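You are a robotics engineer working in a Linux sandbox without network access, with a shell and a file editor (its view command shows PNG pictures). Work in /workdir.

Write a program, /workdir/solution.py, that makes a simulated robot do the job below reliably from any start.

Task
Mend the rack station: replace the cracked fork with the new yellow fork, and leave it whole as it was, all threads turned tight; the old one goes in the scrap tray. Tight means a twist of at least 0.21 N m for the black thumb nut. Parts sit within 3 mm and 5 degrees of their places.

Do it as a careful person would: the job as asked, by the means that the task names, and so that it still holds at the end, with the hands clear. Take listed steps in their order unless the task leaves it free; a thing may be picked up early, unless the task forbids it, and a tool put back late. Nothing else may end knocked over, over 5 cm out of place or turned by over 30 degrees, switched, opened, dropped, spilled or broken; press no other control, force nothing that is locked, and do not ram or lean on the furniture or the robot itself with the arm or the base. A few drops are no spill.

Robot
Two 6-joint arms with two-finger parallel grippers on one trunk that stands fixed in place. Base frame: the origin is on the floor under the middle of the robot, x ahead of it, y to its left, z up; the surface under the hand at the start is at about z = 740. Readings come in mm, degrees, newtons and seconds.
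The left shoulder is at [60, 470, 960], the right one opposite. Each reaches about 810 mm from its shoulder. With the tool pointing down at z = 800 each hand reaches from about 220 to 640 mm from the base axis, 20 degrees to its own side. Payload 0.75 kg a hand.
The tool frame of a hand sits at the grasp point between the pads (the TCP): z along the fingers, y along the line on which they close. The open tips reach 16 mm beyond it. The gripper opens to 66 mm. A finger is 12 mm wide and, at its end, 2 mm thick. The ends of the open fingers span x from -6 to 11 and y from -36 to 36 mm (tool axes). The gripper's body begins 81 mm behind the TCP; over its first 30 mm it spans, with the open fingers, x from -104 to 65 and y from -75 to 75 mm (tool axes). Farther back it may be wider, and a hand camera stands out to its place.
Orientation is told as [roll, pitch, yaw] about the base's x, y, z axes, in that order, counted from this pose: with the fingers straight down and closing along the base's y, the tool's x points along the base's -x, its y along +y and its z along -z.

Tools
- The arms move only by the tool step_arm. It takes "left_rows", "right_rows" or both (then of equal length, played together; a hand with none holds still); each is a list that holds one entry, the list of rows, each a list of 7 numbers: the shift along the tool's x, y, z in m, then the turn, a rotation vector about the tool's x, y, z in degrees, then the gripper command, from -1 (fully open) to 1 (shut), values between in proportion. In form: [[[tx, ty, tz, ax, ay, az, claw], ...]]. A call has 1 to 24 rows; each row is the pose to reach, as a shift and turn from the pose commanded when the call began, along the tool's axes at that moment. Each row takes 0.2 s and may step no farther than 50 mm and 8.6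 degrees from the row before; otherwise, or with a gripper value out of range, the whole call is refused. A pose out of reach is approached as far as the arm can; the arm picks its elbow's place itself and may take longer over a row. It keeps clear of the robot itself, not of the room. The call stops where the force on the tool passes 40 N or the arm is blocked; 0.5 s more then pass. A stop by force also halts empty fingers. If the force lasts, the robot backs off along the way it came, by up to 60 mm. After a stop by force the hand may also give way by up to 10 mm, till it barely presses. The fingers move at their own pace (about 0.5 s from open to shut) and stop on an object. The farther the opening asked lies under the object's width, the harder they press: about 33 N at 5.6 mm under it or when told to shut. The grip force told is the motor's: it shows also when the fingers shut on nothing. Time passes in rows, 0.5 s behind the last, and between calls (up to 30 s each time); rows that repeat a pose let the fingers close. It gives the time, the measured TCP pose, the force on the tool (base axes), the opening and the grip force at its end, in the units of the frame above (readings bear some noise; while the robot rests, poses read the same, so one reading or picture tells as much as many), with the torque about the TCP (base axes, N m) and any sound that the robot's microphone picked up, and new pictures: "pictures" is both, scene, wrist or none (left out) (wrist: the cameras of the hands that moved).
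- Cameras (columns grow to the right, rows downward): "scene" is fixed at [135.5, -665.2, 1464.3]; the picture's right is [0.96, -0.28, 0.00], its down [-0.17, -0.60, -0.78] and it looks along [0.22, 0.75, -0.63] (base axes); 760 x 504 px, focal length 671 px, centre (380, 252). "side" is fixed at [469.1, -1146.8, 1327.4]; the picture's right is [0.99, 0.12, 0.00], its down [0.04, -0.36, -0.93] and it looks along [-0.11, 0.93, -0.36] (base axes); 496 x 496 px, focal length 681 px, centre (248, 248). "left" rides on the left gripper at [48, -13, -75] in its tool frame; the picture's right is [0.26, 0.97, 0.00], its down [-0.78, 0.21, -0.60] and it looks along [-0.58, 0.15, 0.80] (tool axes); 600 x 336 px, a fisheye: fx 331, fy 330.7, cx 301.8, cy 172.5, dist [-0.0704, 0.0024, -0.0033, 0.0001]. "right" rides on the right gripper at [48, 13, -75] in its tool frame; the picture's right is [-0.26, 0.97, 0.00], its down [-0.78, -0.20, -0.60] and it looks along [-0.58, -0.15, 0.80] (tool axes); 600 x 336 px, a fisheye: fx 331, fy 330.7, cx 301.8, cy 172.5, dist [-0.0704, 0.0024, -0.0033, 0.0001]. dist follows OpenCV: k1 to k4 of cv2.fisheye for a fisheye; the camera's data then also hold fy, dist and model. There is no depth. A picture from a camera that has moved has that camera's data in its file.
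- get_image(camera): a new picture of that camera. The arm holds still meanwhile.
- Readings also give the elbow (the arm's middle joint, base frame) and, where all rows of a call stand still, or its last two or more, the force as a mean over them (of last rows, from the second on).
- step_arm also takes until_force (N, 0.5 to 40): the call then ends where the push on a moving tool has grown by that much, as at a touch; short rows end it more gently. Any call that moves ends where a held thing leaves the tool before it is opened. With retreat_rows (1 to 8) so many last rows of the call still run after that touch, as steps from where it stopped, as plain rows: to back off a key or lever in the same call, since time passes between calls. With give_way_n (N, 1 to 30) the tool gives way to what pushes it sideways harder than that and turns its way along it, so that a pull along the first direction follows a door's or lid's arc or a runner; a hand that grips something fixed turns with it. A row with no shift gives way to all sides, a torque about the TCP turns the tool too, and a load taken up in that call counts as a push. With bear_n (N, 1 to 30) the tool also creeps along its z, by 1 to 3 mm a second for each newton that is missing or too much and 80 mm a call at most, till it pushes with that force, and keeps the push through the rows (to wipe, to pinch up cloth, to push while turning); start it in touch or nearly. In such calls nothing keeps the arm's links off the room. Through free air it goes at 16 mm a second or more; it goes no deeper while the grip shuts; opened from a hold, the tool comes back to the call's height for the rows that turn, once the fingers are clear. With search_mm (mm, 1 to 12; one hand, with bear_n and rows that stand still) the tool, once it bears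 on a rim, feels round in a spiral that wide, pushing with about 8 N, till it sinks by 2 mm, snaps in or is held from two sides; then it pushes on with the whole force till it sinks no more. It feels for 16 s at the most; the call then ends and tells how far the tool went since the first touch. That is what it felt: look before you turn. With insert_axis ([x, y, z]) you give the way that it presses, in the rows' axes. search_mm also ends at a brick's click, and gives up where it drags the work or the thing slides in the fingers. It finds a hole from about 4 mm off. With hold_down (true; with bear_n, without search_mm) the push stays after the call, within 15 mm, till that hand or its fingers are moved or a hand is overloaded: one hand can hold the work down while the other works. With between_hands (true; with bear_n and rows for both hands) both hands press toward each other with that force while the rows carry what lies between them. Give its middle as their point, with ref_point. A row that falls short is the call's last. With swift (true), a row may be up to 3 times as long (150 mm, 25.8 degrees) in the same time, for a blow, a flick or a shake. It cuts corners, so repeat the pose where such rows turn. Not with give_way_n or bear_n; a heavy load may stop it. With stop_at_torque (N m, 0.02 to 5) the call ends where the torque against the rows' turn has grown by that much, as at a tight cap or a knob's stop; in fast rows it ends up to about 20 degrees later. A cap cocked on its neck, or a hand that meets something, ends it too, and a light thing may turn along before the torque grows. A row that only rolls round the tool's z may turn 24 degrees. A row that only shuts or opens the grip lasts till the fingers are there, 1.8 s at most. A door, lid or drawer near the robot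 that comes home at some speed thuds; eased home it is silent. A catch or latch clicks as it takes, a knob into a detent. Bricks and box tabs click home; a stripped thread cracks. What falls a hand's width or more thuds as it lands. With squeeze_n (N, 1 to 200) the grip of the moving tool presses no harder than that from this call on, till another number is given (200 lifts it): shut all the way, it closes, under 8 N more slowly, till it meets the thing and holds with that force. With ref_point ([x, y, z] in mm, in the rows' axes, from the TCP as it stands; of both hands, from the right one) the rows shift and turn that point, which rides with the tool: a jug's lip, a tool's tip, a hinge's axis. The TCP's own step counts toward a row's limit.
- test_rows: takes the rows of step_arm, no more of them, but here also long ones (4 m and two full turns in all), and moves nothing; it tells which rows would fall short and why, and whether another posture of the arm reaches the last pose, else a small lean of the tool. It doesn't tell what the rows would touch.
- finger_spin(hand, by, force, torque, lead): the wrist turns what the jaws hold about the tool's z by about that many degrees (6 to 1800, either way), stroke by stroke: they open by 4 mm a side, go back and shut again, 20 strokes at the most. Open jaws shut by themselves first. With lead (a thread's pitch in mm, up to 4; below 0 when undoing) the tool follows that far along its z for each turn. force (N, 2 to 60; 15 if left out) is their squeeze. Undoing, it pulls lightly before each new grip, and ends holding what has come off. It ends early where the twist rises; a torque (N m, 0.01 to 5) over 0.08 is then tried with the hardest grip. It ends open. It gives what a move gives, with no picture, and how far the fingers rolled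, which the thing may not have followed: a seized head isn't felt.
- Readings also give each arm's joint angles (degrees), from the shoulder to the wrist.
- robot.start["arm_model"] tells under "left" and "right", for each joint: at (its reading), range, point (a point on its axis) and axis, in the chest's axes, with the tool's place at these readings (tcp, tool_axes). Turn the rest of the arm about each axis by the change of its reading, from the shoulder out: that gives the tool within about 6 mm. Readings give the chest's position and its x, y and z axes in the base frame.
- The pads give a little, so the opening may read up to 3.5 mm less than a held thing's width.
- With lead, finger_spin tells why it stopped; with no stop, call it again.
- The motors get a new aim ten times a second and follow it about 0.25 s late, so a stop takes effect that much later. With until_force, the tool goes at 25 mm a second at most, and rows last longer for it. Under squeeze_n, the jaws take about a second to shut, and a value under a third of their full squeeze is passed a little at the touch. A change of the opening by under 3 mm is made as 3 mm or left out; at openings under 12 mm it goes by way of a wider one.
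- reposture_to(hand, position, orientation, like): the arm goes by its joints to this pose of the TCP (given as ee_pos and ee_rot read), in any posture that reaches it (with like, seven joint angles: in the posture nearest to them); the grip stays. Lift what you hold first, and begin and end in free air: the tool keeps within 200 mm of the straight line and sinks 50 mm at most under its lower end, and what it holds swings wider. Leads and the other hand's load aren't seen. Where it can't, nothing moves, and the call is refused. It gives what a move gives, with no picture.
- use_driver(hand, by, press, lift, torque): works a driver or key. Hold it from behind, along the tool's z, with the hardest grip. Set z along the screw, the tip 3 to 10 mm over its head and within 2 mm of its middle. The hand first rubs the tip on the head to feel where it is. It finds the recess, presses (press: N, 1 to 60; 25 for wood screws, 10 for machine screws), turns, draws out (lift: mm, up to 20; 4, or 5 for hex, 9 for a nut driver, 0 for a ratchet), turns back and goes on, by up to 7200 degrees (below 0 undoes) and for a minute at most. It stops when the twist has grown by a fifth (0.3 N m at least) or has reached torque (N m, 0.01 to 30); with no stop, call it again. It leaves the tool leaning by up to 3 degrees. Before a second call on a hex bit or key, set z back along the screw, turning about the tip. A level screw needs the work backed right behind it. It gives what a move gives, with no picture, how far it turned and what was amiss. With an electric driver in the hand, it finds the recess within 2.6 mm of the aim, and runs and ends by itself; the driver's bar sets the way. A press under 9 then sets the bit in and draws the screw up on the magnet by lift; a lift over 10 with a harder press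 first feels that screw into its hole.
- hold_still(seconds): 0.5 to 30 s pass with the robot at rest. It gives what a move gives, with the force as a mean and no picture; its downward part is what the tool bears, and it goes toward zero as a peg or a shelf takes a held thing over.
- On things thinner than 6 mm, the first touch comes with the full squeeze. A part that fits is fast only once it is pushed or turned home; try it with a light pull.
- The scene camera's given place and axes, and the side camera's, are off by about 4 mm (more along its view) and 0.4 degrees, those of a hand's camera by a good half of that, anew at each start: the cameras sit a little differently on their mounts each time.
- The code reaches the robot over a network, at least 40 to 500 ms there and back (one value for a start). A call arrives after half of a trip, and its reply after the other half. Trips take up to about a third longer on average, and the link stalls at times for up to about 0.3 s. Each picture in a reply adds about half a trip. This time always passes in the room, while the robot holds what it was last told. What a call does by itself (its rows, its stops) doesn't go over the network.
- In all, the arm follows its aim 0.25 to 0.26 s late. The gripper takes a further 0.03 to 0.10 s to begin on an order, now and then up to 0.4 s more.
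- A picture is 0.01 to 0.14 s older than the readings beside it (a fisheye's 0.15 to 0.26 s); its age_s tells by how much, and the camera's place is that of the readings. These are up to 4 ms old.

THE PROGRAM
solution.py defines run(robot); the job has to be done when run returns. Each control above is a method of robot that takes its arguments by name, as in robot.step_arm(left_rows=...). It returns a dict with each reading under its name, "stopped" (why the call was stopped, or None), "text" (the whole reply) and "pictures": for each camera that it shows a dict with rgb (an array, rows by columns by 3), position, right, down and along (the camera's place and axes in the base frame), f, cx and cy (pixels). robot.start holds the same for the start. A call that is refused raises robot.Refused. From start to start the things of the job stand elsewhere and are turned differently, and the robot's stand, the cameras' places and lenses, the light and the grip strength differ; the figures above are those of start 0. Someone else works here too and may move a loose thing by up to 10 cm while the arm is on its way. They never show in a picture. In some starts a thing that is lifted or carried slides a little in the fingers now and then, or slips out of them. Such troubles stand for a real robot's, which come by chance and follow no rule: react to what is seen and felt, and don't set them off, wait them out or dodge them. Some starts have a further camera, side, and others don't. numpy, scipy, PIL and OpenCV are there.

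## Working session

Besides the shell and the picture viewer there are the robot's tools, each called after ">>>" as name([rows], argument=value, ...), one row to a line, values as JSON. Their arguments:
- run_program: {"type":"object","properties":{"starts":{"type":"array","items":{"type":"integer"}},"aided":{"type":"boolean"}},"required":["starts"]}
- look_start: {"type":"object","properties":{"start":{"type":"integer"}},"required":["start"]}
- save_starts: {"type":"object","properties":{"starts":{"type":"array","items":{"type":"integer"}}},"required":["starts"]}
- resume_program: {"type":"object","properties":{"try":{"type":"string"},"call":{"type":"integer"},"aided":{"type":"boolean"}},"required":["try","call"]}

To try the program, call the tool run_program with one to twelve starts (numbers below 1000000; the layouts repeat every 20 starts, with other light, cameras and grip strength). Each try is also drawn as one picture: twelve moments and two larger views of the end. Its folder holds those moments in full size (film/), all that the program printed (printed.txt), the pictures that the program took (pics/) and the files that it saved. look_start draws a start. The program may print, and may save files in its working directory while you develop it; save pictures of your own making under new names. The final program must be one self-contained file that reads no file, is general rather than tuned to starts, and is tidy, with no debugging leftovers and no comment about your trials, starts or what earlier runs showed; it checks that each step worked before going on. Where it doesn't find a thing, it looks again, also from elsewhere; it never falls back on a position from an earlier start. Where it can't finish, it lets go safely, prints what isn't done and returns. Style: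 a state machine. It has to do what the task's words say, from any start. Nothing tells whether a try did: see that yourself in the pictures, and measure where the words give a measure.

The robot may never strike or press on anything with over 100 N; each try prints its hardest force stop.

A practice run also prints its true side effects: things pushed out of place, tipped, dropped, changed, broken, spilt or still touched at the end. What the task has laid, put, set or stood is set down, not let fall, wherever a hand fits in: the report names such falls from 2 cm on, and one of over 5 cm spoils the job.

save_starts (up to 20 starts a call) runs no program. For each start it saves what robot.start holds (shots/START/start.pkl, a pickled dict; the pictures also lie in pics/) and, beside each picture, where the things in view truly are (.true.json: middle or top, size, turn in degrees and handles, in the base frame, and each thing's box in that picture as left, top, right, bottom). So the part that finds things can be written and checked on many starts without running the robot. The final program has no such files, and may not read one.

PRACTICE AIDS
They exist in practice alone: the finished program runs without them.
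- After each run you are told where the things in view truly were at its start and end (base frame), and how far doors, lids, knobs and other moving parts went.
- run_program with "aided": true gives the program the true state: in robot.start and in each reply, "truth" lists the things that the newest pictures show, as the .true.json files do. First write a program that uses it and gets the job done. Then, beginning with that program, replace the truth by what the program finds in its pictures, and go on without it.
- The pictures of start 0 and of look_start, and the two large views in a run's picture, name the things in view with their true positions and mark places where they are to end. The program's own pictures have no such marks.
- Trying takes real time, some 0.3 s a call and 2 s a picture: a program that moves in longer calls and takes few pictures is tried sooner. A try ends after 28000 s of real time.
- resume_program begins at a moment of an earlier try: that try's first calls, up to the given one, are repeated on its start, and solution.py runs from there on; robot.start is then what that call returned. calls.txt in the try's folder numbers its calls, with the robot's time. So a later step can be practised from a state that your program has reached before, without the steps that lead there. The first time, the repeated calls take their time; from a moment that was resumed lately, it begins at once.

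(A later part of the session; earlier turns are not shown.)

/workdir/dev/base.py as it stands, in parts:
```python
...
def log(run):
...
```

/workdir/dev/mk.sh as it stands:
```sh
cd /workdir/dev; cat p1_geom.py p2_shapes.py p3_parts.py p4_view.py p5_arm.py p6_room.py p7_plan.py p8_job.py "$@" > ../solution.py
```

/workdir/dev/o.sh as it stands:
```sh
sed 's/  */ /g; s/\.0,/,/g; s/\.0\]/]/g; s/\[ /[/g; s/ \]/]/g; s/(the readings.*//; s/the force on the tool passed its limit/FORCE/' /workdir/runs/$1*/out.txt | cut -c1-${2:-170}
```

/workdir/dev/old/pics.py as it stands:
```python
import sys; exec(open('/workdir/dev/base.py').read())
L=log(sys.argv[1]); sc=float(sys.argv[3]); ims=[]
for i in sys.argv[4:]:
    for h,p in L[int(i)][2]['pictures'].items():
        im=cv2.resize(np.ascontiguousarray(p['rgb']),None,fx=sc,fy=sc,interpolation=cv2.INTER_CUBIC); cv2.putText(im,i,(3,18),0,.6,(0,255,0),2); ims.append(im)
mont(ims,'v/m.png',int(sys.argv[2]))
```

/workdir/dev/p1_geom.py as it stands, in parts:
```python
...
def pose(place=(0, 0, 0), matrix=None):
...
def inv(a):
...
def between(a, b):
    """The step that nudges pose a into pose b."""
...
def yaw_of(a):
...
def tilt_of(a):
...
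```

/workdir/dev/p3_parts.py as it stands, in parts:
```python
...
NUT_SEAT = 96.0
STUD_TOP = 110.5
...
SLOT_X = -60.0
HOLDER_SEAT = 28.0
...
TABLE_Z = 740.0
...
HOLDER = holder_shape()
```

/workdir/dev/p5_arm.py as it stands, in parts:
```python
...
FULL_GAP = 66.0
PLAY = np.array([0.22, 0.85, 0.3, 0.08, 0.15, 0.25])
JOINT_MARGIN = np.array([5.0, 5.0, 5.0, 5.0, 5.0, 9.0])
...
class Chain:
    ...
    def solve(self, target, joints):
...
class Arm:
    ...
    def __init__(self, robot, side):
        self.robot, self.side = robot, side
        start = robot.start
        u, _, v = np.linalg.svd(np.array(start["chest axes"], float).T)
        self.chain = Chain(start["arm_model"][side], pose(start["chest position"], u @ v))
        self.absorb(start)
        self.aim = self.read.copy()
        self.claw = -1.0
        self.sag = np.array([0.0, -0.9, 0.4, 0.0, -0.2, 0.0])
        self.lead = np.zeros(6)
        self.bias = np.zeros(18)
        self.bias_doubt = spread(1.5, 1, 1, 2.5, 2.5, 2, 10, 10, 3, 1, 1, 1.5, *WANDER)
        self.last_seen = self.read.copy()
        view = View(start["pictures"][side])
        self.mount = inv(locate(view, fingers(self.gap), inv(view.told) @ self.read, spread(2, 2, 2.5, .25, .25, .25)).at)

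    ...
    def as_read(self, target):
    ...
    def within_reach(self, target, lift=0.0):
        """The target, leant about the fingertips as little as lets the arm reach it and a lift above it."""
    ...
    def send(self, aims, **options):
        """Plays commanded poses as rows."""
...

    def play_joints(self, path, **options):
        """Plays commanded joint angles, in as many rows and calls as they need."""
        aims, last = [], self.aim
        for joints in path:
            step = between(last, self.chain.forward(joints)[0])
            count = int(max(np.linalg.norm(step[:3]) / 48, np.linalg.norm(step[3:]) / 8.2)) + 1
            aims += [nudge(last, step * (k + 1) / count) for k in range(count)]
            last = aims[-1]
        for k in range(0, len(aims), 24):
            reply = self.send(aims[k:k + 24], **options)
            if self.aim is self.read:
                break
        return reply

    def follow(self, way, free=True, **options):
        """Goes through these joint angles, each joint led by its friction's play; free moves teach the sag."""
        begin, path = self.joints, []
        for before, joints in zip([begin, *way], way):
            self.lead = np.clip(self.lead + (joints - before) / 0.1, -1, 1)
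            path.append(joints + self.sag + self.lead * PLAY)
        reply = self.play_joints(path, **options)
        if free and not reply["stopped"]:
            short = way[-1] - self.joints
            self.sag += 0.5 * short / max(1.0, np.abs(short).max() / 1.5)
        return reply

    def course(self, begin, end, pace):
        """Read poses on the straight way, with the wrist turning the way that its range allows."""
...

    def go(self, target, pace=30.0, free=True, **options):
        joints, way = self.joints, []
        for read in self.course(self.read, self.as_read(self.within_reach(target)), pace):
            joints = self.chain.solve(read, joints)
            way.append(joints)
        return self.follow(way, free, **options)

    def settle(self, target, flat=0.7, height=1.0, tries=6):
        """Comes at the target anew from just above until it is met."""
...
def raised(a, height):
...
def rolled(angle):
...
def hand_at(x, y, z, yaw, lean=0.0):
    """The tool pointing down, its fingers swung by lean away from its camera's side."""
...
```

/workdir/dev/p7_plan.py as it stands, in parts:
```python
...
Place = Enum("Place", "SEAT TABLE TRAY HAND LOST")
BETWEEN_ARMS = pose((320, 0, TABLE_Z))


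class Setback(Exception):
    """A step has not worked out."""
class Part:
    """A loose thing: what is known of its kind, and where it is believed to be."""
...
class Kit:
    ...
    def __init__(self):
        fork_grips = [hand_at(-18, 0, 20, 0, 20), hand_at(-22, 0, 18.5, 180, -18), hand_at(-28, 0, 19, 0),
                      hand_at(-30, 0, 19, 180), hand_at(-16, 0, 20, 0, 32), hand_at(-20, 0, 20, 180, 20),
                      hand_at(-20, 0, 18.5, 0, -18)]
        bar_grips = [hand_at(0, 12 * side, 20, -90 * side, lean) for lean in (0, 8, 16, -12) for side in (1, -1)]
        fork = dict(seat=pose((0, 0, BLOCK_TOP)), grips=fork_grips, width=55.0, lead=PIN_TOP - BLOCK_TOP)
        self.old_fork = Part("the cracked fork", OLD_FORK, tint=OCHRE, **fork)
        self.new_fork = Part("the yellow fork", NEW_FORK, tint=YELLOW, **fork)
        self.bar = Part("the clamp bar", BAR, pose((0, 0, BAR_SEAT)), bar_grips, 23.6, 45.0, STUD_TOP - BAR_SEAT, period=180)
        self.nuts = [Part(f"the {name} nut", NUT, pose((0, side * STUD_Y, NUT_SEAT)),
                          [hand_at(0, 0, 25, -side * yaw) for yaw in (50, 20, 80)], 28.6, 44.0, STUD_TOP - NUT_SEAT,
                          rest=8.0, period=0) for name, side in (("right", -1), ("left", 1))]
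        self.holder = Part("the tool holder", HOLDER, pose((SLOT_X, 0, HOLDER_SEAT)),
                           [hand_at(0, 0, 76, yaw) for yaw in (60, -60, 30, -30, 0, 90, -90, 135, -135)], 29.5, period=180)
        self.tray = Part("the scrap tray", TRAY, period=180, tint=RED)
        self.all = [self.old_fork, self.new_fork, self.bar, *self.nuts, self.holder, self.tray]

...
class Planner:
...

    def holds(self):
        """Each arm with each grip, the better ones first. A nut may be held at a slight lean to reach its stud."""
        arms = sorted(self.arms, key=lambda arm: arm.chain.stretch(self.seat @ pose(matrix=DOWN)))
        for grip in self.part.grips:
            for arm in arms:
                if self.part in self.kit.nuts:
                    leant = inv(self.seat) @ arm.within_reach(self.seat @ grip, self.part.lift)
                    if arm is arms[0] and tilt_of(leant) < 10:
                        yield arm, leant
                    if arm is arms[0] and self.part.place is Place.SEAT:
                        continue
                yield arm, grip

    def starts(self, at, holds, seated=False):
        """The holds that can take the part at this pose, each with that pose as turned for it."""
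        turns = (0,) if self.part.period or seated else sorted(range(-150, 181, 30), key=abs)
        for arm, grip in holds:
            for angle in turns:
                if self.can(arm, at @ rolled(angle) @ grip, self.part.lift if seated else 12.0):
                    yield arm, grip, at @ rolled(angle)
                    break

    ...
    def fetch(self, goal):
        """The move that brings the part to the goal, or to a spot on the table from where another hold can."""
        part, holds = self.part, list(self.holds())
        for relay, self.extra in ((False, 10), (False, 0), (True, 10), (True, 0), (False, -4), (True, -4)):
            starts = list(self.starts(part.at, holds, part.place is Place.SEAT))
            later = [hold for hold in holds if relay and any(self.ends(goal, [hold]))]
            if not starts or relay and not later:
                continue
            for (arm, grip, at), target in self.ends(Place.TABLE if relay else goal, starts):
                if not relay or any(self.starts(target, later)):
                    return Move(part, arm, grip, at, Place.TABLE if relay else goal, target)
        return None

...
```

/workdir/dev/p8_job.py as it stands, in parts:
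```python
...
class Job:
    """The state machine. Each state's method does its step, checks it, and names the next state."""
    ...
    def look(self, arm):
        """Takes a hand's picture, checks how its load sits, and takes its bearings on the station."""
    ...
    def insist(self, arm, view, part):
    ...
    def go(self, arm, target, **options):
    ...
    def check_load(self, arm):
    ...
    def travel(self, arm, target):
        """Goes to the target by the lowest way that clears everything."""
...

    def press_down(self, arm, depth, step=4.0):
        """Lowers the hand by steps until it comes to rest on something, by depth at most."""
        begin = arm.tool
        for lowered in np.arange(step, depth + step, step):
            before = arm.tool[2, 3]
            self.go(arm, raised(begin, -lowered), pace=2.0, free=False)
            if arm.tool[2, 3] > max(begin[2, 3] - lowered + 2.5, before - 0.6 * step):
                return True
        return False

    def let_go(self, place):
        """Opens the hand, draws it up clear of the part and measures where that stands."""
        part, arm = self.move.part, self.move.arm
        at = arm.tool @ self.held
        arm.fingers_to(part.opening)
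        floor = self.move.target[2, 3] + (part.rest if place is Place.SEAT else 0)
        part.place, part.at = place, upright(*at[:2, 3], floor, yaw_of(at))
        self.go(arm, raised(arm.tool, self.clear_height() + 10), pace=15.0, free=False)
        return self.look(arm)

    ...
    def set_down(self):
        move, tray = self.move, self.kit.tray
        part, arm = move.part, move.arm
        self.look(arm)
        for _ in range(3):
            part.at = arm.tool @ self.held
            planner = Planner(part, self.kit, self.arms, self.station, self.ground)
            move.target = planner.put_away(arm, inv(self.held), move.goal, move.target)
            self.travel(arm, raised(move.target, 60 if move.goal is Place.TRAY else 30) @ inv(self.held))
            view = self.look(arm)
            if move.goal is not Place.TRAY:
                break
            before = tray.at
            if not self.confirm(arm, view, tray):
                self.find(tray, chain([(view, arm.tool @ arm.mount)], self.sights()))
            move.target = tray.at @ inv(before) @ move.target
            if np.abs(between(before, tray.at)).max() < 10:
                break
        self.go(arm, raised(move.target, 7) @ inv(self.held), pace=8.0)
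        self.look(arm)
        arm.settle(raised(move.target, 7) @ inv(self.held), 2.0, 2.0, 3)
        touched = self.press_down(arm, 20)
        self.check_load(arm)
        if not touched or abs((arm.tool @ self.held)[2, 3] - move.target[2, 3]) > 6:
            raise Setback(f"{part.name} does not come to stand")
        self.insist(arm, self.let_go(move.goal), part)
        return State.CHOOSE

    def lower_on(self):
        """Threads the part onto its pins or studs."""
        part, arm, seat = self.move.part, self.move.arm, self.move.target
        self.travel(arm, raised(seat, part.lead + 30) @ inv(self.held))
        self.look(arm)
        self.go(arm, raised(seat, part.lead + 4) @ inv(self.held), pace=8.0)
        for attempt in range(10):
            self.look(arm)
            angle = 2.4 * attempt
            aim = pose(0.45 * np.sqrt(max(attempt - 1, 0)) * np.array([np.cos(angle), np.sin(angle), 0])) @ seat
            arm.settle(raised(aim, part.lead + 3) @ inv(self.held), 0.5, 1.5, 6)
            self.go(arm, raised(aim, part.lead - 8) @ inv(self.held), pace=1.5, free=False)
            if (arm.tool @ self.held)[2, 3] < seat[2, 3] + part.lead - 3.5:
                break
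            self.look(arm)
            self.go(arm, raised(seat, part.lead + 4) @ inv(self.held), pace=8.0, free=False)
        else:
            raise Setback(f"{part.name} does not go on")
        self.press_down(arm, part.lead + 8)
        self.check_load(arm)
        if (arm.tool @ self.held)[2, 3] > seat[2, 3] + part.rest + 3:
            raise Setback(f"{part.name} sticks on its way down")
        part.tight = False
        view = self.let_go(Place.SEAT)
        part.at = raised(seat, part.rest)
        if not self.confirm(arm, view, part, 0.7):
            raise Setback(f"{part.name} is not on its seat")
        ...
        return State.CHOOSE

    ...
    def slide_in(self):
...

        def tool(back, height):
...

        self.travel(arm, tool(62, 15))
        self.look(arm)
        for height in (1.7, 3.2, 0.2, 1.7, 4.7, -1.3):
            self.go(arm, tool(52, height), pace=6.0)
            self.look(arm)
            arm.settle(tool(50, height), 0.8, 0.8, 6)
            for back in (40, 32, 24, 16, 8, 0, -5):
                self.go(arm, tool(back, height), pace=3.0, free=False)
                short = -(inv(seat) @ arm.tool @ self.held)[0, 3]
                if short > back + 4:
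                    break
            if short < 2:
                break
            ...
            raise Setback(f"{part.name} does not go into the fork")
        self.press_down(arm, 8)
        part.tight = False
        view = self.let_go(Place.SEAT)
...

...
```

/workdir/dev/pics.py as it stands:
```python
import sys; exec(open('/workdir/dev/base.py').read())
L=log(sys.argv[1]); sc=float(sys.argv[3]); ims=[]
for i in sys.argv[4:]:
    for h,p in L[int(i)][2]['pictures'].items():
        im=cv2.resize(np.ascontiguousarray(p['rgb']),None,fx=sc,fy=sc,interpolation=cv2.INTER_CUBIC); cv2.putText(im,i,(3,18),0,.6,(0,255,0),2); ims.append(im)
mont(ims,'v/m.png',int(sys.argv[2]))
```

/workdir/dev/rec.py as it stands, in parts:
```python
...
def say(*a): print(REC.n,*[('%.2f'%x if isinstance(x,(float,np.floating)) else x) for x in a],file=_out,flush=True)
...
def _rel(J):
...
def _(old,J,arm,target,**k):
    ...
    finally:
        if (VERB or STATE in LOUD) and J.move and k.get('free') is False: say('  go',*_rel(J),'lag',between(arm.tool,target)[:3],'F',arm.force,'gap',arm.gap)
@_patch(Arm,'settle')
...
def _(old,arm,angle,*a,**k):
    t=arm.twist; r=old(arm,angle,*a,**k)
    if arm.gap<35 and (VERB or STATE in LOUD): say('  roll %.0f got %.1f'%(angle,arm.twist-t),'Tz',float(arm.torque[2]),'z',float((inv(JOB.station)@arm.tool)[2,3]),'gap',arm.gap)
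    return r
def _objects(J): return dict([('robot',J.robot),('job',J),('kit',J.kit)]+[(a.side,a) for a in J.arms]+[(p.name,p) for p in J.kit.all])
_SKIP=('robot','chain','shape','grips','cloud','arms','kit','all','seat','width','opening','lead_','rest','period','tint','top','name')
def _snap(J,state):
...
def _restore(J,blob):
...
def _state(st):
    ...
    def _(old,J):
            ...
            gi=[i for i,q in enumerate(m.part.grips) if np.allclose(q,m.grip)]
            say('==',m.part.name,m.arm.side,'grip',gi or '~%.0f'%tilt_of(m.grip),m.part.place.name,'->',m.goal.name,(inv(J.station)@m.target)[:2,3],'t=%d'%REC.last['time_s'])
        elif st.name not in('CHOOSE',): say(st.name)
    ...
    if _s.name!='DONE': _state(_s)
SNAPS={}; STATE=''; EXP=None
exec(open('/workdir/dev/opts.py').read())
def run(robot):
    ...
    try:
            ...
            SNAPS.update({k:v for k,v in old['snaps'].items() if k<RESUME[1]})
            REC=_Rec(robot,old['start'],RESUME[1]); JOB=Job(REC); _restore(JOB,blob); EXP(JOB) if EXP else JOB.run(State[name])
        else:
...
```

```bash
cd /workdir && cp dev/p5_arm.py dev/p7_plan.py dev/p8_job.py dev/old/ && cat dev/p6_room.py | sed -n 1,75p && cat dev/dry.py
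```

```text
# --------------------------------------------------------------------------
# The room that is left on the table
# --------------------------------------------------------------------------

CELL = 2.0
CELLS = grid(0, 900, -700, 700, CELL).reshape(450, 700, 3)
STAND_FRONT, STAND_TOP = 180.0, 837.0
CLUTTER_HEIGHT = 45.0
LEAFLET_HEIGHT, LEAFLET_SLOPE = 270.0, 1.4


def cells(points):
    index = np.round((points[..., :2] - CELLS[0, 0, :2]) / CELL).astype(int)
    return np.clip(index, 0, np.array(CELLS.shape[:2]) - 1)


def widened(image, margin):
    size = 2 * int(round(margin / CELL)) + 1
    return cv2.dilate(image, cv2.getStructuringElement(cv2.MORPH_ELLIPSE, (size, size)))


def tops(things):
    """The height of the things over each cell, zero where there are none."""
    heights = np.zeros(CELLS.shape[:2], np.float32)
    for corners in sorted((carry(at, hull) for shape, at in things for hull in shape.hulls), key=lambda c: c[:, 2].max()):
        cv2.fillConvexPoly(heights, cv2.convexHull(cells(corners)[:, ::-1].astype(np.int32)), float(corners[:, 2].max()))
    return heights


def bare_vote(view, camera, things):
    """For each cell: 1 where it shows as the plain top that the things stand on, -1 where not, 0 where it is hidden."""
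    local = carry(inv(camera), CELLS)
    pixels = view.project(local)
    shown = view.inside(pixels) & (local[..., 2] > 0)
    shown[shown] = np.isinf(trace([(shape, inv(camera) @ at) for shape, at in things] + view.blockers, unit(local[shown]))[0])
    plain = shown & (sample(np.linalg.norm(np.dstack(view.slope(1.5)), axis=2), pixels) < 18)
    taken = tops(things)
    seeds = plain & (widened(taken, 45) > 0) & (widened(taken, 15) == 0)
    if seeds.sum() < 200:
        return np.zeros(shown.shape)
    colours = sample(cv2.GaussianBlur(view.planes, (0, 0), 1.5), pixels)
    usual = np.median(colours[seeds], axis=0)
    plain &= np.all(np.abs(colours - usual) < usual[0] * np.array([0.35, 0.09, 0.07]), axis=2)
    return shown * (2.0 * joined(plain, seeds) - 1)


def joined(region, seeds):
    """The pieces of the region that hold a fair share of the seeds."""
    labels = cv2.connectedComponents(cv2.erode(region.astype(np.uint8), np.ones((3, 3))), connectivity=4)[1]
    votes = np.bincount(labels[seeds], minlength=labels.max() + 1)
    votes[0] = 0
    return widened((votes[labels] > 0.04 * seeds.sum()).astype(np.uint8), 4) > 0


def ground_heights(sights, things, station):
    """Heights to keep above: the table where it is bare, the leaflet behind the station, clutter elsewhere."""
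    votes = np.array([bare_vote(view, camera, things) for view, camera in sights])
    under = widened(tops(things), 24) > 0
    bare = joined(under | (votes.max(0) > 0) & (votes.sum(0) >= 0), under)
    pieces, sizes = cv2.connectedComponentsWithStats((~bare).astype(np.uint8))[1:3]
    bare |= sizes[pieces, cv2.CC_STAT_AREA] < 150
    inward = CELL * cv2.distanceTransform((~bare).astype(np.uint8), cv2.DIST_L2, 5)
    behind = carry(inv(station), CELLS)[..., 0] > 40
    heights = TABLE_Z + ~bare * np.minimum(6 + LEAFLET_SLOPE * inward, np.where(behind, LEAFLET_HEIGHT, CLUTTER_HEIGHT))
    heights[CELLS[..., 0] < STAND_FRONT] = STAND_TOP
    return heights.astype(np.float32)


def sheet(x0, x1, y0, y1, z, step):
    x, y = np.meshgrid(*(np.linspace(a, b, int((b - a) / step) + 2) for a, b in ((x0, x1), (y0, y1))))
    return np.c_[x.ravel(), y.ravel(), np.full(x.size, z)]


HAND_BODY = np.r_[sheet(-33, 33, -78, 78, -78, 14), sheet(40, 68, -28, 28, -72, 14), sheet(-126, -45, -28, 28, -83, 14)]
FINGER = np.concatenate([sheet(np.interp(-z, (-16, 16, 67), (-3, -12, -31)), np.interp(-z, (-16, 16, 67), (10, 15, 26)),
exec(open('/workdir/dev/base.py').read())
import time,json,glob
def dry(n,rng=None,show=None):
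    st=pickle.load(open(f'shots/{n}/start.pkl','rb')); tr=truths(json.load(open(sorted(glob.glob(f'shots/{n}/pics/*scene.true.json'))[0]))['things'])
    arms=[Arm(Fake(st),s) for s in ('left','right')]; S=tr['S']; k=Kit()
    for p in k.all:
        if p.seat is not None: p.place,p.at=Place.SEAT,S@p.seat
    k.new_fork.place,k.new_fork.at=Place.TABLE,tr['F']; k.tray.place,k.tray.at=Place.TABLE,tr['T']
    L=carry(inv(S),CELLS); foot=50 if n==7 else 80
    bare=(L[...,0]>-236)&(L[...,1]<296)&(L[...,1]>-335)&((L[...,0]<foot)|(np.abs(L[...,1])>260))
    inward=CELL*cv2.distanceTransform((~bare).astype(np.uint8),cv2.DIST_L2,5)
    g=(740+~bare*np.minimum(6+1.4*inward,np.where(L[...,0]>40,270,45))).astype(np.float32); g[CELLS[...,0]<180]=840
    if rng is not None:
        for _ in range(100):
            at=nudge(tr['F'],np.r_[rng.uniform(-70,70,2),0,0,0,rng.uniform(-180,180)])
            if Relief(g,[(BASE,S)]+k.things(k.new_fork)).room(carry(at,k.new_fork.cloud),12)>-.5: k.new_fork.at=at; break
    Z=Place.SEAT; out=[]; t0=time.time()
    for v in range(8):
        moves,whole=rehearse(k,arms,S,g,v)
        if whole: break
    for m in moves:
        p=m.part; gi=[i for i,q in enumerate(p.grips) if np.allclose(q,m.grip)]
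        out.append('%s%s%s%s'%(p.name.split()[1][:2],m.arm.side[0].upper(),gi[0] if gi else '~%.0f'%tilt_of(m.grip),'' if m.goal is Z else '(%d,%d)'%tuple((inv(S)@m.target)[:2,3])))
    print(n,'v%d'%v,'%.0fs'%(time.time()-t0),' '.join(out),'' if whole else '!!! %s %.0f'%((inv(S)@k.new_fork.at@pose((-30,0,0)))[:2,3],yaw_of(k.new_fork.at)))
if __name__=='__main__':
    for n in range(20): dry(n,np.random.default_rng(int(sys.argv[1])*100+n) if len(sys.argv)>1 else None)
```

```bash
cd /workdir && python - <<'E'
def sub(f,a,b):
    s=open(f).read(); assert s.count(a)==1,(f,a,s.count(a)); open(f,'w').write(s.replace(a,b))
f='dev/p5_arm.py'
sub(f,"PLAY = np.array([0.22, 0.85, 0.3, 0.08, 0.15, 0.25])","PLAY = np.array([0.32, 0.8, 0.42, 0.09, 0.17, 0.36])\nSAG = np.array([0.0, -0.03, -0.8, -0.1, 0.35, 0.0])\nSTRETCH_SAG = np.array([0.0, -0.36, 0.58, 0.0, -0.3, 0.0])")
sub(f,"self.sag = np.array([0.0, -0.9, 0.4, 0.0, -0.2, 0.0])","self.sag = SAG.copy()")
sub(f,"path.append(joints + self.sag + self.lead * PLAY)","path.append(joints + self.sag + STRETCH_SAG / np.sin(np.radians(joints[2] / 2)) + self.lead * PLAY)")
sub(f,'''    def go(self, target, pace=30.0, free=True, **options):
        joints, way = self.joints, []
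        for read in self.course(self.read, self.as_read(self.within_reach(target)), pace):
            joints = self.chain.solve(read, joints)
            way.append(joints)
        return self.follow(way, free, **options)
''','''    def go(self, target, pace=30.0, free=True, wiggle=0.0):
        """Goes straight to the target by pace a row, the wrist circling by wiggle degrees on the way."""
        joints, way = self.joints, []
        for read in self.course(self.read, self.as_read(self.within_reach(target)), pace):
            joints = self.chain.solve(read, joints)
            way.append(joints)
        for k in range(len(way) - 3):
            way[k] = way[k] + wiggle * np.array([0, 0, 0, np.cos(1.1 * k), np.sin(1.1 * k), 2 * np.sin(0.7 * k)])
        return self.follow(way, free)
''')
sub(f,'''    def follow(self, way, free=True, **options):''','''    def follow(self, way, free=True):''')
sub(f,'''        reply = self.play_joints(path, **options)
        if free''','''        reply = self.play_joints(path)
        if free''')
sub(f,"def play_joints(self, path, **options):","def play_joints(self, path):")
sub(f,"self.send(aims[k:k + 24], **options)","self.send(aims[k:k + 24])")
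open(f,'a').write('''
def pinch_at(x, y, z, yaw, lean=0.0):
    """The same, with the middle of the fingertips at that place."""
    return hand_at(x, y, z, yaw, lean) @ pose((-3.5, 0, -14))

''')
f='dev/p7_plan.py'
sub(f,"bar_grips = [hand_at(0, 12 * side, 20, -90 * side, lean) for lean in (0, 8, 16, -12) for side in (1, -1)]",
 "bar_grips = [pinch_at(0, 5 * side, 6.3, -90 * side, lean) for lean in (0, 14, 28, -12) for side in (1, -1)]\n"
 "        holder_grips = [pinch_at(0, 0, 62.5, side * yaw, lean) for side in (1, -1)\n"
 "                        for yaw, lean in ((60, 0), (60, 20), (30, 0), (30, 20), (90, 0), (0, 0), (135, 0))]")
sub(f,'''                          [hand_at(0, 0, 25, -side * yaw) for yaw in (50, 20, 80)], 28.6, 44.0, STUD_TOP - NUT_SEAT,
                          rest=8.0, period=0) for name, side in (("right", -1), ("left", 1))]''',
'''                          nut_grips, 28.6, 44.0, STUD_TOP - NUT_SEAT, rest=8.0, period=0)
                     for name, side in (("right", -1), ("left", 1))]''')
sub(f,'''        self.holder = Part("the tool holder", HOLDER, pose((SLOT_X, 0, HOLDER_SEAT)),
                           [hand_at(0, 0, 76, yaw) for yaw in (60, -60, 30, -30, 0, 90, -90, 135, -135)], 29.5, period=180)''',
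'''        self.holder = Part("the tool holder", HOLDER, pose((SLOT_X, 0, HOLDER_SEAT)), holder_grips, 29.5, period=180)''')
sub(f,'''        holder_grips = [pinch_at(0, 0, 62.5, side * yaw, lean) for side in (1, -1)
                        for yaw, lean in ((60, 0), (60, 20), (30, 0), (30, 20), (90, 0), (0, 0), (135, 0))]''',
'''        nut_grips = [pinch_at(0, 0, 12, side * yaw, lean) for yaw in (50, 20, 80) for lean in (0, 24) for side in (1, -1)]
        holder_grips = [pinch_at(0, 0, 62.5, side * yaw, lean) for yaw in (60, 30, 90, 0, 135) for lean in (0, 20)
                        for side in (1, -1)]''')
s=open(f).read(); a=s.index('    def holds(self):'); b=s.index('    def starts(self')
s=s[:a]+'''    def holds(self):
        """Each arm with each grip, the better ones first: an arm near its full stretch is unsteady."""
        def stretch(arm, grip):
            return arm.chain.stretch(self.seat @ grip)

        if self.part in self.kit.nuts and self.part.place is Place.SEAT:
            arm = min(self.arms, key=lambda arm: stretch(arm, SPINNING_GRIP))
            facing = np.sign(self.seat[1, 3] - arm.chain.shoulder[1])
            return [(arm, inv(self.seat) @ arm.within_reach(self.seat @ rolled(facing * yaw) @ SPINNING_GRIP, self.part.lift))
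                    for yaw in (50, 20, 80)]
        ranked = [(k / 4 + max(stretch(arm, grip) - EASY_REACH, 0) / 15 + stretch(arm, grip) / 1000, arm, grip)
                  for k, grip in enumerate(self.part.grips) for arm in self.arms]
        return [hold[1:] for hold in sorted(ranked, key=lambda hold: hold[0])]

'''+s[b:]
s=s.replace("part, holds = self.part, list(self.holds())","part, holds = self.part, self.holds()")
s=s.replace("BETWEEN_ARMS = pose((320, 0, TABLE_Z))","BETWEEN_ARMS = pose((320, 0, TABLE_Z))\nEASY_REACH = 550.0\nSPINNING_GRIP = hand_at(0, 0, 25, 0)")
s=s.replace("bar_grips, 23.6, 45.0,","bar_grips, 23.6, 40.0,")
open(f,'w').write(s)

f='dev/p8_job.py'
s=open(f).read(); a=s.index('    def press_down(self'); b=s.index('    def let_go(self')
s=s[:a]+'''    def holding(self, height):
        """The tool's pose that has the held part this far above its target."""
        return raised(self.move.target, height) @ inv(self.held)

    def off_target(self):
        """The step from its target to where the held part is."""
        return between(self.move.target, self.move.arm.tool @ self.held)

    def press_down(self, rest=0.0, wiggle=0.0):
        """Lowers the held part until the hand lags behind because it stands. Gives its height there."""
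        for height in rest - np.array([2.5, 5, 7.5, 10, 13]):
            self.go(self.move.arm, self.holding(height), pace=1.2, free=False, wiggle=wiggle)
            stands = self.off_target()[2]
            if stands - height > 3 and (stands < rest + 2.5 or stands - height > 10):
                break
        self.check_load(self.move.arm)
        return stands

'''+s[b:]
a=s.index('        self.go(arm, raised(move.target, 7) @ inv(self.held), pace=8.0)'); b=s.index('        self.insist(arm, self.let_go(move.goal), part)')
s=s[:a]+'''        self.go(arm, self.holding(14), pace=8.0)
        self.look(arm)
        self.go(arm, self.holding(6), pace=2.0)
        if abs(self.press_down()) > 6:
            raise Setback(f"{part.name} does not come to stand")
'''+s[b:]
a=s.index('        self.travel(arm, raised(seat, part.lead + 30) @ inv(self.held))'); b=s.index('        part.tight = False\n        view = self.let_go(Place.SEAT)\n        part.at = raised')
s=s[:a]+'''        self.travel(arm, self.holding(part.lead + 30))
        self.look(arm)
        for attempt in range(12):
            self.go(arm, self.holding(part.lead + 12), pace=5.0)
            self.look(arm)
            self.go(arm, self.holding(part.lead + 4), pace=1.5)
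            if np.linalg.norm(self.off_target()[:2]) > 1.5 and attempt % 3 < 2:
                continue
            self.go(arm, self.holding(part.lead - 6), pace=0.55, free=False, wiggle=0.2 + 0.02 * attempt)
            self.look(arm)
            if self.off_target()[2] < part.lead - 2.8:
                break
        else:
            raise Setback(f"{part.name} does not go on")
        if self.press_down(part.rest, wiggle=0.15) > part.rest + 3:
            raise Setback(f"{part.name} sticks on its way down")
'''+s[b:]
s=s.replace("        self.press_down(arm, 8)\n","        self.press_down()\n")
a=s.index('        self.travel(arm, tool(62, 15))'); b=s.index('            if short < 2:')
s=s[:a]+'''        self.travel(arm, tool(62, 15))
        self.look(arm)
        for height in (1.7, 1.7, 3.0, 0.4, 1.7, 4.2, -0.8):
            self.go(arm, tool(44, height), pace=4.0)
            self.look(arm)
            arm.settle(tool(37, height), 1.2, 0.8, 6)
            for back in (28, 20, 12, 4, -4):
                self.go(arm, tool(back, height), pace=1.5, free=False)
                short = -(inv(seat) @ arm.tool @ self.held)[0, 3]
                if short > back + 4:
                    break
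'''+s[b:]
open(f,'w').write(s)
E
python dev/dry.py; cat > dev/opts.py <<'E'
RESUME=('016_start1',245); VERB=False; LOUD=('LOWER_ON','SCREW_ON','SLIDE_IN')
E
python - <<'E'
s=open('/workdir/dev/rec.py').read()
s=s.replace("JOB=Job(REC); _restore(JOB,blob);","JOB=Job(REC); _restore(JOB,blob); FIX(JOB);").replace("EXP=None","EXP=None; FIX=lambda J:None")
s=s.replace("_SKIP=('robot','chain',","_SKIP=('robot','chain',")
s=s.replace("""        if (VERB or STATE in LOUD) and J.move and k.get('free') is False: say('  go',*_rel(J),'lag',between(arm.tool,target)[:3],'F',arm.force,'gap',arm.gap)""",
"""        if (VERB or STATE in LOUD) and J.move and k.get('pace',30)<3: say('  go' if k.get('free') is False else '  fly',_rel(J)[1],'lag %.1f'%between(arm.tool,target)[2],'Fz %.0f'%arm.force[2])""")
s=s.replace("'Tz',float(arm.torque[2])","'Tz',float(arm.torque@arm.read[:3,2]),'e5 %.1f'%yaw_of(inv(arm.read)@arm.aim)")
s=s.replace("'grip',gi or '~%.0f'%tilt_of(m.grip),","'grip',gi,'~%.0f'%tilt_of(m.grip),'%.0f'%m.arm.chain.stretch(J.station@m.part.seat@m.grip),")
open('/workdir/dev/rec.py','w').write(s)
E
cat >> dev/opts.py <<'E'
def FIX(J):
    for a in J.arms: a.sag=SAG.copy()
E
sh dev/mk.sh rec.py
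```

```text
0 v0 1s toL3(30,240) riR~0(-150,-165) leL~0(14,135) clL4(-45,195) crR0(11,-200) yeL5(-156,35) yeR0 clL4 leL0 riR2 toL3 
1 v0 1s toR2(-180,-285) riR~0(-150,-165) leL~0(14,135) clL4(-15,225) crR0(11,-200) yeL4 clL4 leL3 riR2 toR2 
2 v0 1s toL0(-180,240) riR~5(-150,-210) leL~0(-45,120) clL2(0,165) crR4(11,-200) yeL0 clL2 leL3 riR2 toL0 
3 v0 1s toR0(-180,-285) riR~0(-90,-89) leR~5(-150,-105) clL4(0,180) crR0(11,-200) yeL4 clL4 leR2 riR0 toR0 
4 v0 1s toR0(-165,-285) riR~0(-135,-104) leL~0(29,150) clR5(-135,150) crR0(11,-200) yeL0 clR5 leL3 riR0 toR0 
5 v0 1s toR0(-180,-285) riR~0(-90,-89) leR~5(-150,-105) clL4(0,165) crR0(11,-200) yeR0 clL4 leR2 riR0 toR0 
6 v0 1s toL0(-180,240) riL~0(-90,90) leL~0(29,150) clL0(-150,90) crL0(-106,-82) crR4(9,-192) yeL0 clL0 leL0 riL3 toL0 
7 v0 1s toR0(0,-285) riR~0(0,-150) leR~5(-60,-180) clR3(-120,-210) crR0(-96,-66) yeL4 clR3 leR2 riR0 toR0 
8 v0 1s toR0(-165,-285) riR~0(-90,-89) leR~0(-135,-44) clL4(-15,255) crR0(11,-200) yeL4(-92,75) yeR0 clL4 leR0 riR0 toR0 
9 v0 1s toR0(-165,-285) riR~0(-135,-104) leL~0(0,225) clL2(-135,195) crR0(11,-200) yeL0 clL2 leL3 riR0 toR0 
10 v0 1s toR0(-180,-285) riR~0(-90,-89) leR~5(-150,-105) clL4(-90,225) crR0(11,-200) yeL4 clL4 leR2 riR0 toR0 
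11 v0 1s toR0(-165,-285) riR~0(-135,-104) leR~0(-135,-44) clL4(-120,225) crR0(11,-200) yeL0 clL4 leR1 riR0 toR0 
12 v2 6s toL0(30,165) riL~0(-105,75) leL~0(-120,150) clL0(-120,-75) crL0(-90,0) crR4(11,-200) yeL0 clL0 leL0 riL3 toL0 
13 v0 1s toR0(-165,-285) riR~0(-135,-104) leL~0(14,150) clL0(-120,150) crR0(11,-200) yeL0 clL0 leL3 riR0 toR0 
14 v0 1s toR0(-180,-285) riR~0(-90,-89) leR~5(-135,-45) clR3(-180,-90) crR0(11,-200) yeL0(-181,75) yeR0 clR3 leR2 riR0 toR0 
15 v0 1s toL0(-180,240) riL~0(-90,90) leL~0(-105,150) clL0(-150,90) crL0(-106,-82) crR4(9,-192) yeL0 clL0 leL0 riL3 toL0 
16 v0 1s toR2(-180,-285) riR~6(-149,-194) leL~0(-45,120) clL2(0,180) crR4(11,-200) yeL0 clL2 leL3 riR2 toR2 
17 v0 1s toL0(30,240) riR~0(-135,30) leL~0(14,135) clL4(-90,255) crR4(11,-200) yeL0 clL4 leL0 riR1 toL0 
18 v0 1s toR0(-180,-285) riR~0(-90,-89) leR~5(-150,-105) clL4(0,165) crR0(11,-200) yeL4 clL4 leR2 riR0 toR0 
19 v0 1s toL0(30,240) riR~5(-150,-210) leL~0(-45,120) clL2(-105,135) crR4(11,-200) yeL0 clL2 leL3 riR2 toL0 
```

>>> resume_program(try="016_start1", call=245, aided=true)

```text
start 1: the program ran to its end; ended at 533 s after 22 calls; force stops 0; side effects: none; picture: runs/022_start1/film.png
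truly, at the start (base frame, mm): yellow fork middle [364.0, 124.0, 747.0], turned 131.0 degrees; clamp bar middle [455.0, -10.0, 830.0], turned -90.0 degrees; empty tool holder middle [395.0, -10.0, 831.0], turned -90.0 degrees; black thumb nut middle [455.0, 38.0, 845.0], turned -90.0 degrees; black thumb nut middle [455.0, -58.0, 845.0], turned -90.0 degrees; cracked fork middle [425.0, -10.0, 817.0], turned -90.0 degrees; fork scrap top [440.0, -210.0, 744.0], turned -90.0 degrees; scrap tray middle [440.0, -210.0, 752.0], turned -90.0 degrees; flange disc middle [355.0, -380.0, 744.0], turned -90.0 degrees; long sanding strip middle [460.0, -380.0, 763.0], turned 0.0 degrees; rack station leaflet middle [637.0, -10.0, 873.0], turned -90.0 degrees; long sanding strip middle [460.0, -418.0, 763.0], turned 0.0 degrees; long sanding strip middle [460.0, -456.0, 763.0], turned 0.0 degrees; flange disc middle [355.0, -470.0, 744.0], turned -90.0 degrees; long strip rack middle [460.0, -475.0, 747.0], turned -90.0 degrees; long sanding strip middle [460.0, -494.0, 763.0], turned 0.0 degrees
truly, at the end (base frame, mm): yellow fork middle [425.0, -10.0, 817.0], turned -90.0 degrees; clamp bar middle [456.0, 214.0, 746.0], turned -30.0 degrees; empty tool holder middle [276.0, -295.0, 802.0], turned -90.0 degrees; black thumb nut middle [473.0, 140.0, 749.0], turned -48.0 degrees; black thumb nut middle [303.0, -175.0, 749.0], turned -33.0 degrees; cracked fork middle [436.0, -210.0, 751.0], turned -90.0 degrees; fork scrap top [441.0, -210.0, 744.0], turned -90.0 degrees; flange disc middle [355.0, -380.0, 744.0], turned -90.0 degrees; flange disc middle [355.0, -470.0, 744.0], turned -90.0 degrees; long sanding strip middle [460.0, -380.0, 763.0], turned 0.0 degrees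; long sanding strip middle [460.0, -418.0, 763.0], turned 0.0 degrees; scrap tray middle [441.0, -210.0, 752.0], turned -90.0 degrees; slotted hub middle [345.0, -560.0, 758.0], turned -90.0 degrees; long sanding strip middle [460.0, -456.0, 763.0], turned 0.0 degrees; long sanding strip middle [460.0, -494.0, 763.0], turned 0.0 degrees; long strip rack middle [460.0, -475.0, 747.0], turned -90.0 degrees
approach: the clamp bar is not where it was
```

```bash
cd /workdir && sh dev/o.sh 022 130
```

```text
245 LOWER_ON
252 fly [-1.2 0.8 9. 0.1 -0. -0.4] lag 5.0 Fz 0
253 go [-0.4 -0.1 6.8 0. -0.1 -0.] lag -2.7 Fz 0
255 go [-0.4 -0.3 1.2 -0.1 0. 0.] lag -3.7 Fz 4
258 placed [0.5 -0.3 0. 0. -0. -0.] true-belief [-1 0 0] yaw 0 tilt 0/0
258 == the clamp bar left grip [4] ~28 557 TABLE -> SEAT [0. 0.] t=516
265 bar 0.42 179 None 
265 SETBACK Setback('the clamp bar is not where it was')
265 RECOVER
265 RETIRE
267 END t=533 setbacks 1
```

```bash
cd /workdir && cat dev/p4_view.py
```

```text
# --------------------------------------------------------------------------
# Pictures, and the fitting of shapes to the edges in them
# --------------------------------------------------------------------------

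class View:
    """One picture with its lens. Poses of things are told in the camera's frame."""

    def __init__(self, picture):
        self.rgb = np.asarray(picture["rgb"], np.float32)
        self.focus = np.array([picture["f"], picture.get("fy", picture["f"])], float)
        self.centre = np.array([picture["cx"], picture["cy"]], float)
        self.dist = np.array(picture["dist"], float) if picture.get("model") == "fisheye" else None
        u, _, v = np.linalg.svd(np.array([picture["right"], picture["down"], picture["along"]], float).T)
        self.told = pose(picture["position"], u @ v)
        self.height, self.width = self.rgb.shape[:2]
        red, green, blue = np.moveaxis(self.rgb, 2, 0)
        self.planes = np.dstack([0.35 * red + 0.5 * green + 0.15 * blue, (red + green) / 2 - blue, red - green])
        self.slopes = {}
        self.blockers = []

    def bend(self, angle):
        square = angle * angle
        k = self.dist
        return 1 + square * (k[0] + square * (k[1] + square * (k[2] + square * k[3])))

    def project(self, points):
        flat = points[..., :2]
        if self.dist is None:
            return self.centre + self.focus * flat / np.maximum(points[..., 2:], 1e-6)
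        radius = np.linalg.norm(flat, axis=-1, keepdims=True) + 1e-9
        angle = np.minimum(np.arctan2(radius, points[..., 2:]), 1.5)
        return self.centre + self.focus * flat * (angle * self.bend(angle) / radius)

    def rays(self, pixels):
        flat = (np.asarray(pixels, float) - self.centre) / self.focus
        if self.dist is None:
            return unit(np.concatenate([flat, np.ones_like(flat[..., :1])], -1))
        radius = np.linalg.norm(flat, axis=-1, keepdims=True) + 1e-9
        angle = radius
        for _ in range(8):
            angle = radius / self.bend(np.minimum(angle, 1.4))
        return np.concatenate([flat * np.sin(angle) / radius, np.cos(angle)], -1)

    def inside(self, pixels, margin=3):
        u, v = pixels[..., 0], pixels[..., 1]
        within = (u > margin) & (u < self.width - 1 - margin) & (v > margin) & (v < self.height - 1 - margin)
        if self.dist is not None:
            within &= np.hypot(u - self.centre[0], v - self.centre[1]) < 0.53 * self.width
        return within

    def slope(self, blur):
        """Colour gradients, across and down, against the local brightness."""
        if blur not in self.slopes:
            smooth = cv2.GaussianBlur(self.planes, (0, 0), blur)
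            scale = (blur + 1) * 15 / (cv2.GaussianBlur(self.planes[..., 0], (0, 0), 6)[..., None] + 30)
            self.slopes[blur] = [cv2.Sobel(smooth, cv2.CV_32F, 1 - k, k) * scale for k in (0, 1)]
        return self.slopes[blur]


def sample(image, pixels):
    return cv2.remap(image, pixels.astype(np.float32), None, cv2.INTER_LINEAR, borderMode=cv2.BORDER_REPLICATE)


def trace(things, rays, shrink=0.0):
    """The nearest of the things, each a shape and its pose, along rays from the camera."""
    depth = np.full(len(rays), np.inf)
    looks = np.tile(np.array(GROUND, float), (len(rays), 1))
    for shape, at in things:
        reach, look = shape.hit(inv(at)[:3, 3], rays @ at[:3, :3], shrink)
        nearer = reach < depth
        depth[nearer], looks[nearer] = reach[nearer], look[nearer]
    return depth, looks


class Edges:
    """The edges of a group of things that show in a view, and the contrast to expect across each."""

    def __init__(self, view, group, at, others=(), whole=False):
        self.view = view
        things = [(shape, at @ place) for shape, place in group]
        points, tangents = [], []
        for shape, place in things:
            own_points, own_tangents = shape.edges_from(inv(place)[:3, 3])
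            points.append(carry(place, own_points))
            tangents.append(own_tangents @ place[:3, :3].T)
        points, tangents = np.concatenate(points), np.concatenate(tangents)
        pixels = view.project(points)
        along = view.project(points + 0.1 * tangents) - pixels
        distance = np.linalg.norm(points, axis=1)
        keep = (view.inside(pixels) | whole) & (points[:, 2] > 10)
        keep &= np.linalg.norm(along, axis=1) > 0.025 * view.focus[0] / distance
        things += list(others)
        index = np.flatnonzero(keep)
        index = index[trace(things, unit(points[index]), 0.3)[0] > distance[index] - 0.5]
        points, pixels, distance = points[index], pixels[index], distance[index]
        normals = unit(along[index])[:, ::-1] * (1, -1)
        sides = [trace(things, view.rays(pixels + 1.3 * k * normals))[1] for k in (-1, 1)]
        contrast = (sides[1] - sides[0])[:, :3]
        size, unsure = np.linalg.norm(contrast, axis=1), np.hypot(sides[0][:, 3], sides[1][:, 3])
        keep = size > 22
        for offset in () if whole else ((4, 0), (-4, 0), (0, 4), (0, -4)):
            keep &= trace(view.blockers, view.rays(pixels + offset))[0] > distance
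        self.points = carry(inv(at), points[keep])
        self.normals = normals[keep]
        self.colours = unit(contrast[keep])
        self.signed = (size > unsure)[keep]
        self.weights = np.minimum(np.maximum(size, 0.7 * unsure)[keep] / 80, 1.0)

    def thin(self, count):
        index = np.unique(np.linspace(0, len(self.points) - 1, count).astype(int))
        self.points, self.normals = self.points[index], self.normals[index]
        self.colours, self.signed, self.weights = self.colours[index], self.signed[index], self.weights[index]

    def response(self, pixels, blur):
        """How strongly the expected edges show at pixels, an array of edges by places."""
        across, down = (np.einsum("npc,nc->np", sample(s, pixels), self.colours) for s in self.view.slope(blur))
        strength = across * self.normals[:, :1] + down * self.normals[:, 1:]
        askew = across * self.normals[:, 1:] - down * self.normals[:, :1]
        return np.where(self.signed[:, None], strength, np.abs(strength)) - 0.5 * np.abs(askew)

    def match(self, at, reach, blur):
        """The way to the likeliest edge along each normal, in pixels, and the trust in it."""
        pixels = self.view.project(carry(at, self.points))
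        steps = np.arange(-reach - 0.5, reach + 0.75, 0.5)
        profile = self.response(pixels[:, None] + steps[None, :, None] * self.normals[:, None], blur)
        left, middle, right = profile[:, :-2], profile[:, 1:-1], profile[:, 2:]
        quality = np.where((middle >= left) & (middle > right) & (middle > 8), middle / (np.abs(middle) + 40), 0)
        best = (quality * np.exp(-0.5 * (steps[1:-1] / (0.7 * reach)) ** 2)).argmax(1)
        pick = np.arange(len(best)), best
        shift = 0.25 * (left[pick] - right[pick]) / np.minimum(left[pick] - 2 * middle[pick] + right[pick], -1e-6)
        return steps[1:-1][best] + np.clip(shift, -0.5, 0.5), quality[pick]

    def score(self, at):
        """The share of the expected edges that are found in place."""
        if len(self.points) < 8:
            return 0.0
        way, quality = self.match(at, 2.5, 0.8)
        return float(np.sum(self.weights * np.minimum(quality * 2, 1) * np.exp(-0.5 * (way / 1.2) ** 2))
                     / self.weights.sum())


def image_motion(view, at, points):
    """How the points' pixels move with a nudge of their pose: points by 2 by 6."""
    placed = carry(at, points)
    pixels = view.project(placed)
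    shift = np.stack([(view.project(placed + 0.05 * axis) - pixels) / 0.05 for axis in np.eye(3)], -1)
    return np.concatenate([shift, np.radians(1) * np.cross((placed - at[:3, 3])[:, None], shift)], -1)


class Fit:
    """Where a group lies in the camera's frame, how sure that is, and how well its edges show."""

    def __init__(self, at, doubt, score=0.0, count=0):
        self.at, self.doubt, self.score, self.count = at, doubt, score, count


def refine(view, group, at, guess, doubt, others=(), reaches=(6, 4, 3, 2.5, 2.5)):
    """Draws the group from the pose at on to the nearest edges; guess and doubt are what was known before."""
    known = np.linalg.inv(doubt)
    edges, stiffness = None, known
    for k, reach in enumerate(reaches):
        if k % 2 == 0:
            edges = Edges(view, group, at, others)
        if len(edges.points) < 8:
            return Fit(guess, doubt)
        way, quality = edges.match(at, reach, max(0.8, reach / 4))
        motion = np.einsum("nij,ni->nj", image_motion(view, at, edges.points), edges.normals)
        pull, step = known @ between(at, guess), np.zeros(6)
        for width in (0.7, 0.45, 0.35):
            weight = 0.6 * edges.weights * quality / (1 + ((way - motion @ step) / (width * reach)) ** 2) ** 2
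            stiffness = known + motion.T @ (motion * weight[:, None])
            step = np.linalg.solve(stiffness, pull + motion.T @ (weight * way))
        at = nudge(at, step)
    return Fit(at, np.linalg.inv(stiffness), edges.score(at), len(edges.points))


def locate(view, group, guess, doubt, others=(), tries=3):
    """Finds the group in the view within the doubt about its guessed pose."""
    edges = Edges(view, group, guess, others)
    if len(edges.points) < 8:
        return Fit(guess, doubt)
    random = np.random.default_rng(0)
    edges.thin(160)
    pixels = view.project(carry(guess, edges.points))
    root = np.linalg.cholesky(doubt)
    motion = image_motion(view, guess, edges.points) @ root
    _, sizes, axes = np.linalg.svd(motion.reshape(-1, 6) / np.sqrt(len(pixels)), full_matrices=False)
    if sizes[0] < 1.5:
        return refine(view, group, guess, guess, doubt, others)
    motion = motion @ axes.T
    count = int(np.clip(20 * np.prod(np.maximum(sizes / 1.5, 1)), 300, 5000))
    pool = random.normal(0, 1.2, (count, 6)) * np.minimum(sizes / 3, 1)
    for blur, kept in ((3.0, 40), (2.0, 25), (1.2, 0)):
        found = edges.response(pixels[:, None] + np.einsum("nij,pj->npi", motion, pool), blur)
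        merit = edges.weights @ (found / (np.abs(found) + 30)) / edges.weights.sum() - 0.004 * np.sum(pool ** 2, 1)
        pool = pool[np.argsort(-merit)]
        if kept:
            children = np.repeat(distinct(pool, sizes, blur, kept), 40, 0)
            children[np.arange(len(children)) % 40 > 0] += (
                random.normal(0, 1, (len(children) // 40 * 39, 6)) * np.minimum(0.7 * blur / sizes, 0.6))
            pool = children
    starts = [nudge(guess, root @ axes.T @ z) for z in distinct(pool, sizes, 4.0, tries)]
    fits = [refine(view, group, start, guess, doubt, others) for start in starts]
    known = np.linalg.inv(doubt)
    return max(fits, key=lambda f: f.score - 0.004 * between(f.at, guess) @ known @ between(f.at, guess))


def distinct(pool, sizes, apart, count):
    """The first members of the pool that lie some pixels apart."""
    chosen = pool[:1]
    for member in pool[1:400]:
        if len(chosen) < count and np.linalg.norm((chosen - member) * sizes, axis=1).min() > apart:
            chosen = np.r_[chosen, member[None]]
    return chosen




def scan(view, camera, group, spots, yaws, others=(), tint=None, count=5):
    """Tries the group upright at all the spots and yaws. Gives the likeliest poses, the best first."""
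    back = inv(camera)
    middle = carry(group[0][1], group[0][0].middle)
    centres = carry(back, spots + middle[2] * UP)
    pixels, distance = view.project(centres), np.linalg.norm(centres, axis=1)
    keep = view.inside(pixels) & (trace([(shape, back @ at) for shape, at in others], unit(centres))[0] > distance)
    if tint is not None:
        chroma = np.array(tint[1:3]) / np.linalg.norm(tint[1:3])
        tinted = view.planes[..., 1:] @ chroma / (view.planes[..., 0] + 30) > 0.2
        keep &= sample(cv2.dilate(tinted.astype(np.uint8), np.ones((7, 7))), pixels[None])[0] > 0
    spots, distance = spots[keep], distance[keep]
    tiles = np.unique(np.floor(spots[:, :2] / 120), axis=0, return_inverse=True)[1].ravel()
    found = []
    for tile in np.unique(tiles):
        members = spots[tiles == tile]
        centre = members.mean(0)
        blur = float(np.clip(round(3.0 * view.focus[0] / distance[tiles == tile].mean()), 2, 5))
        for yaw in yaws:
            at = upright(*centre, yaw) @ pose(-middle * (1, 1, 0))
            edges = Edges(view, group, back @ at, whole=True)
            if len(edges.points) < 8:
                continue
            edges.thin(70)
            pixels = view.project(carry(back, carry(at, edges.points)[:, None] + (members - centre)))
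            strength = edges.response(pixels, blur) * view.inside(pixels)
            merit = edges.weights @ (strength / (np.abs(strength) + 30)) / edges.weights.sum()
            found += [(merit[k], pose(members[k] - centre) @ at) for k in np.argsort(-merit)[:12]]
    chosen = []
    for _, at in sorted(found, key=lambda entry: -entry[0]):
        if len(chosen) < count and all(np.linalg.norm(between(at, other) * (1, 1, 1, 0, 0, 0.6)) > 12 for other in chosen):
            chosen.append(at)
    return chosen


def grid(x0, x1, y0, y1, step):
    """Spots on the table."""
    x, y = np.meshgrid(np.arange(x0, x1, step), np.arange(y0, y1, step), indexing="ij")
    return np.stack([x, y, np.full(x.shape, TABLE_Z)], -1).reshape(-1, 3)
```

```bash
cd /workdir && python - <<'E'
exec(open('/workdir/dev/base.py').read())
L=log('022'); print([(i,e[0]) for i,e in enumerate(L) if e and e[0]=='get_image'])
E
python dev/pics.py 022 2 1 263 265
```

```text
[(249, 'get_image'), (251, 'get_image'), (254, 'get_image'), (258, 'get_image'), (263, 'get_image'), (265, 'get_image')]
```

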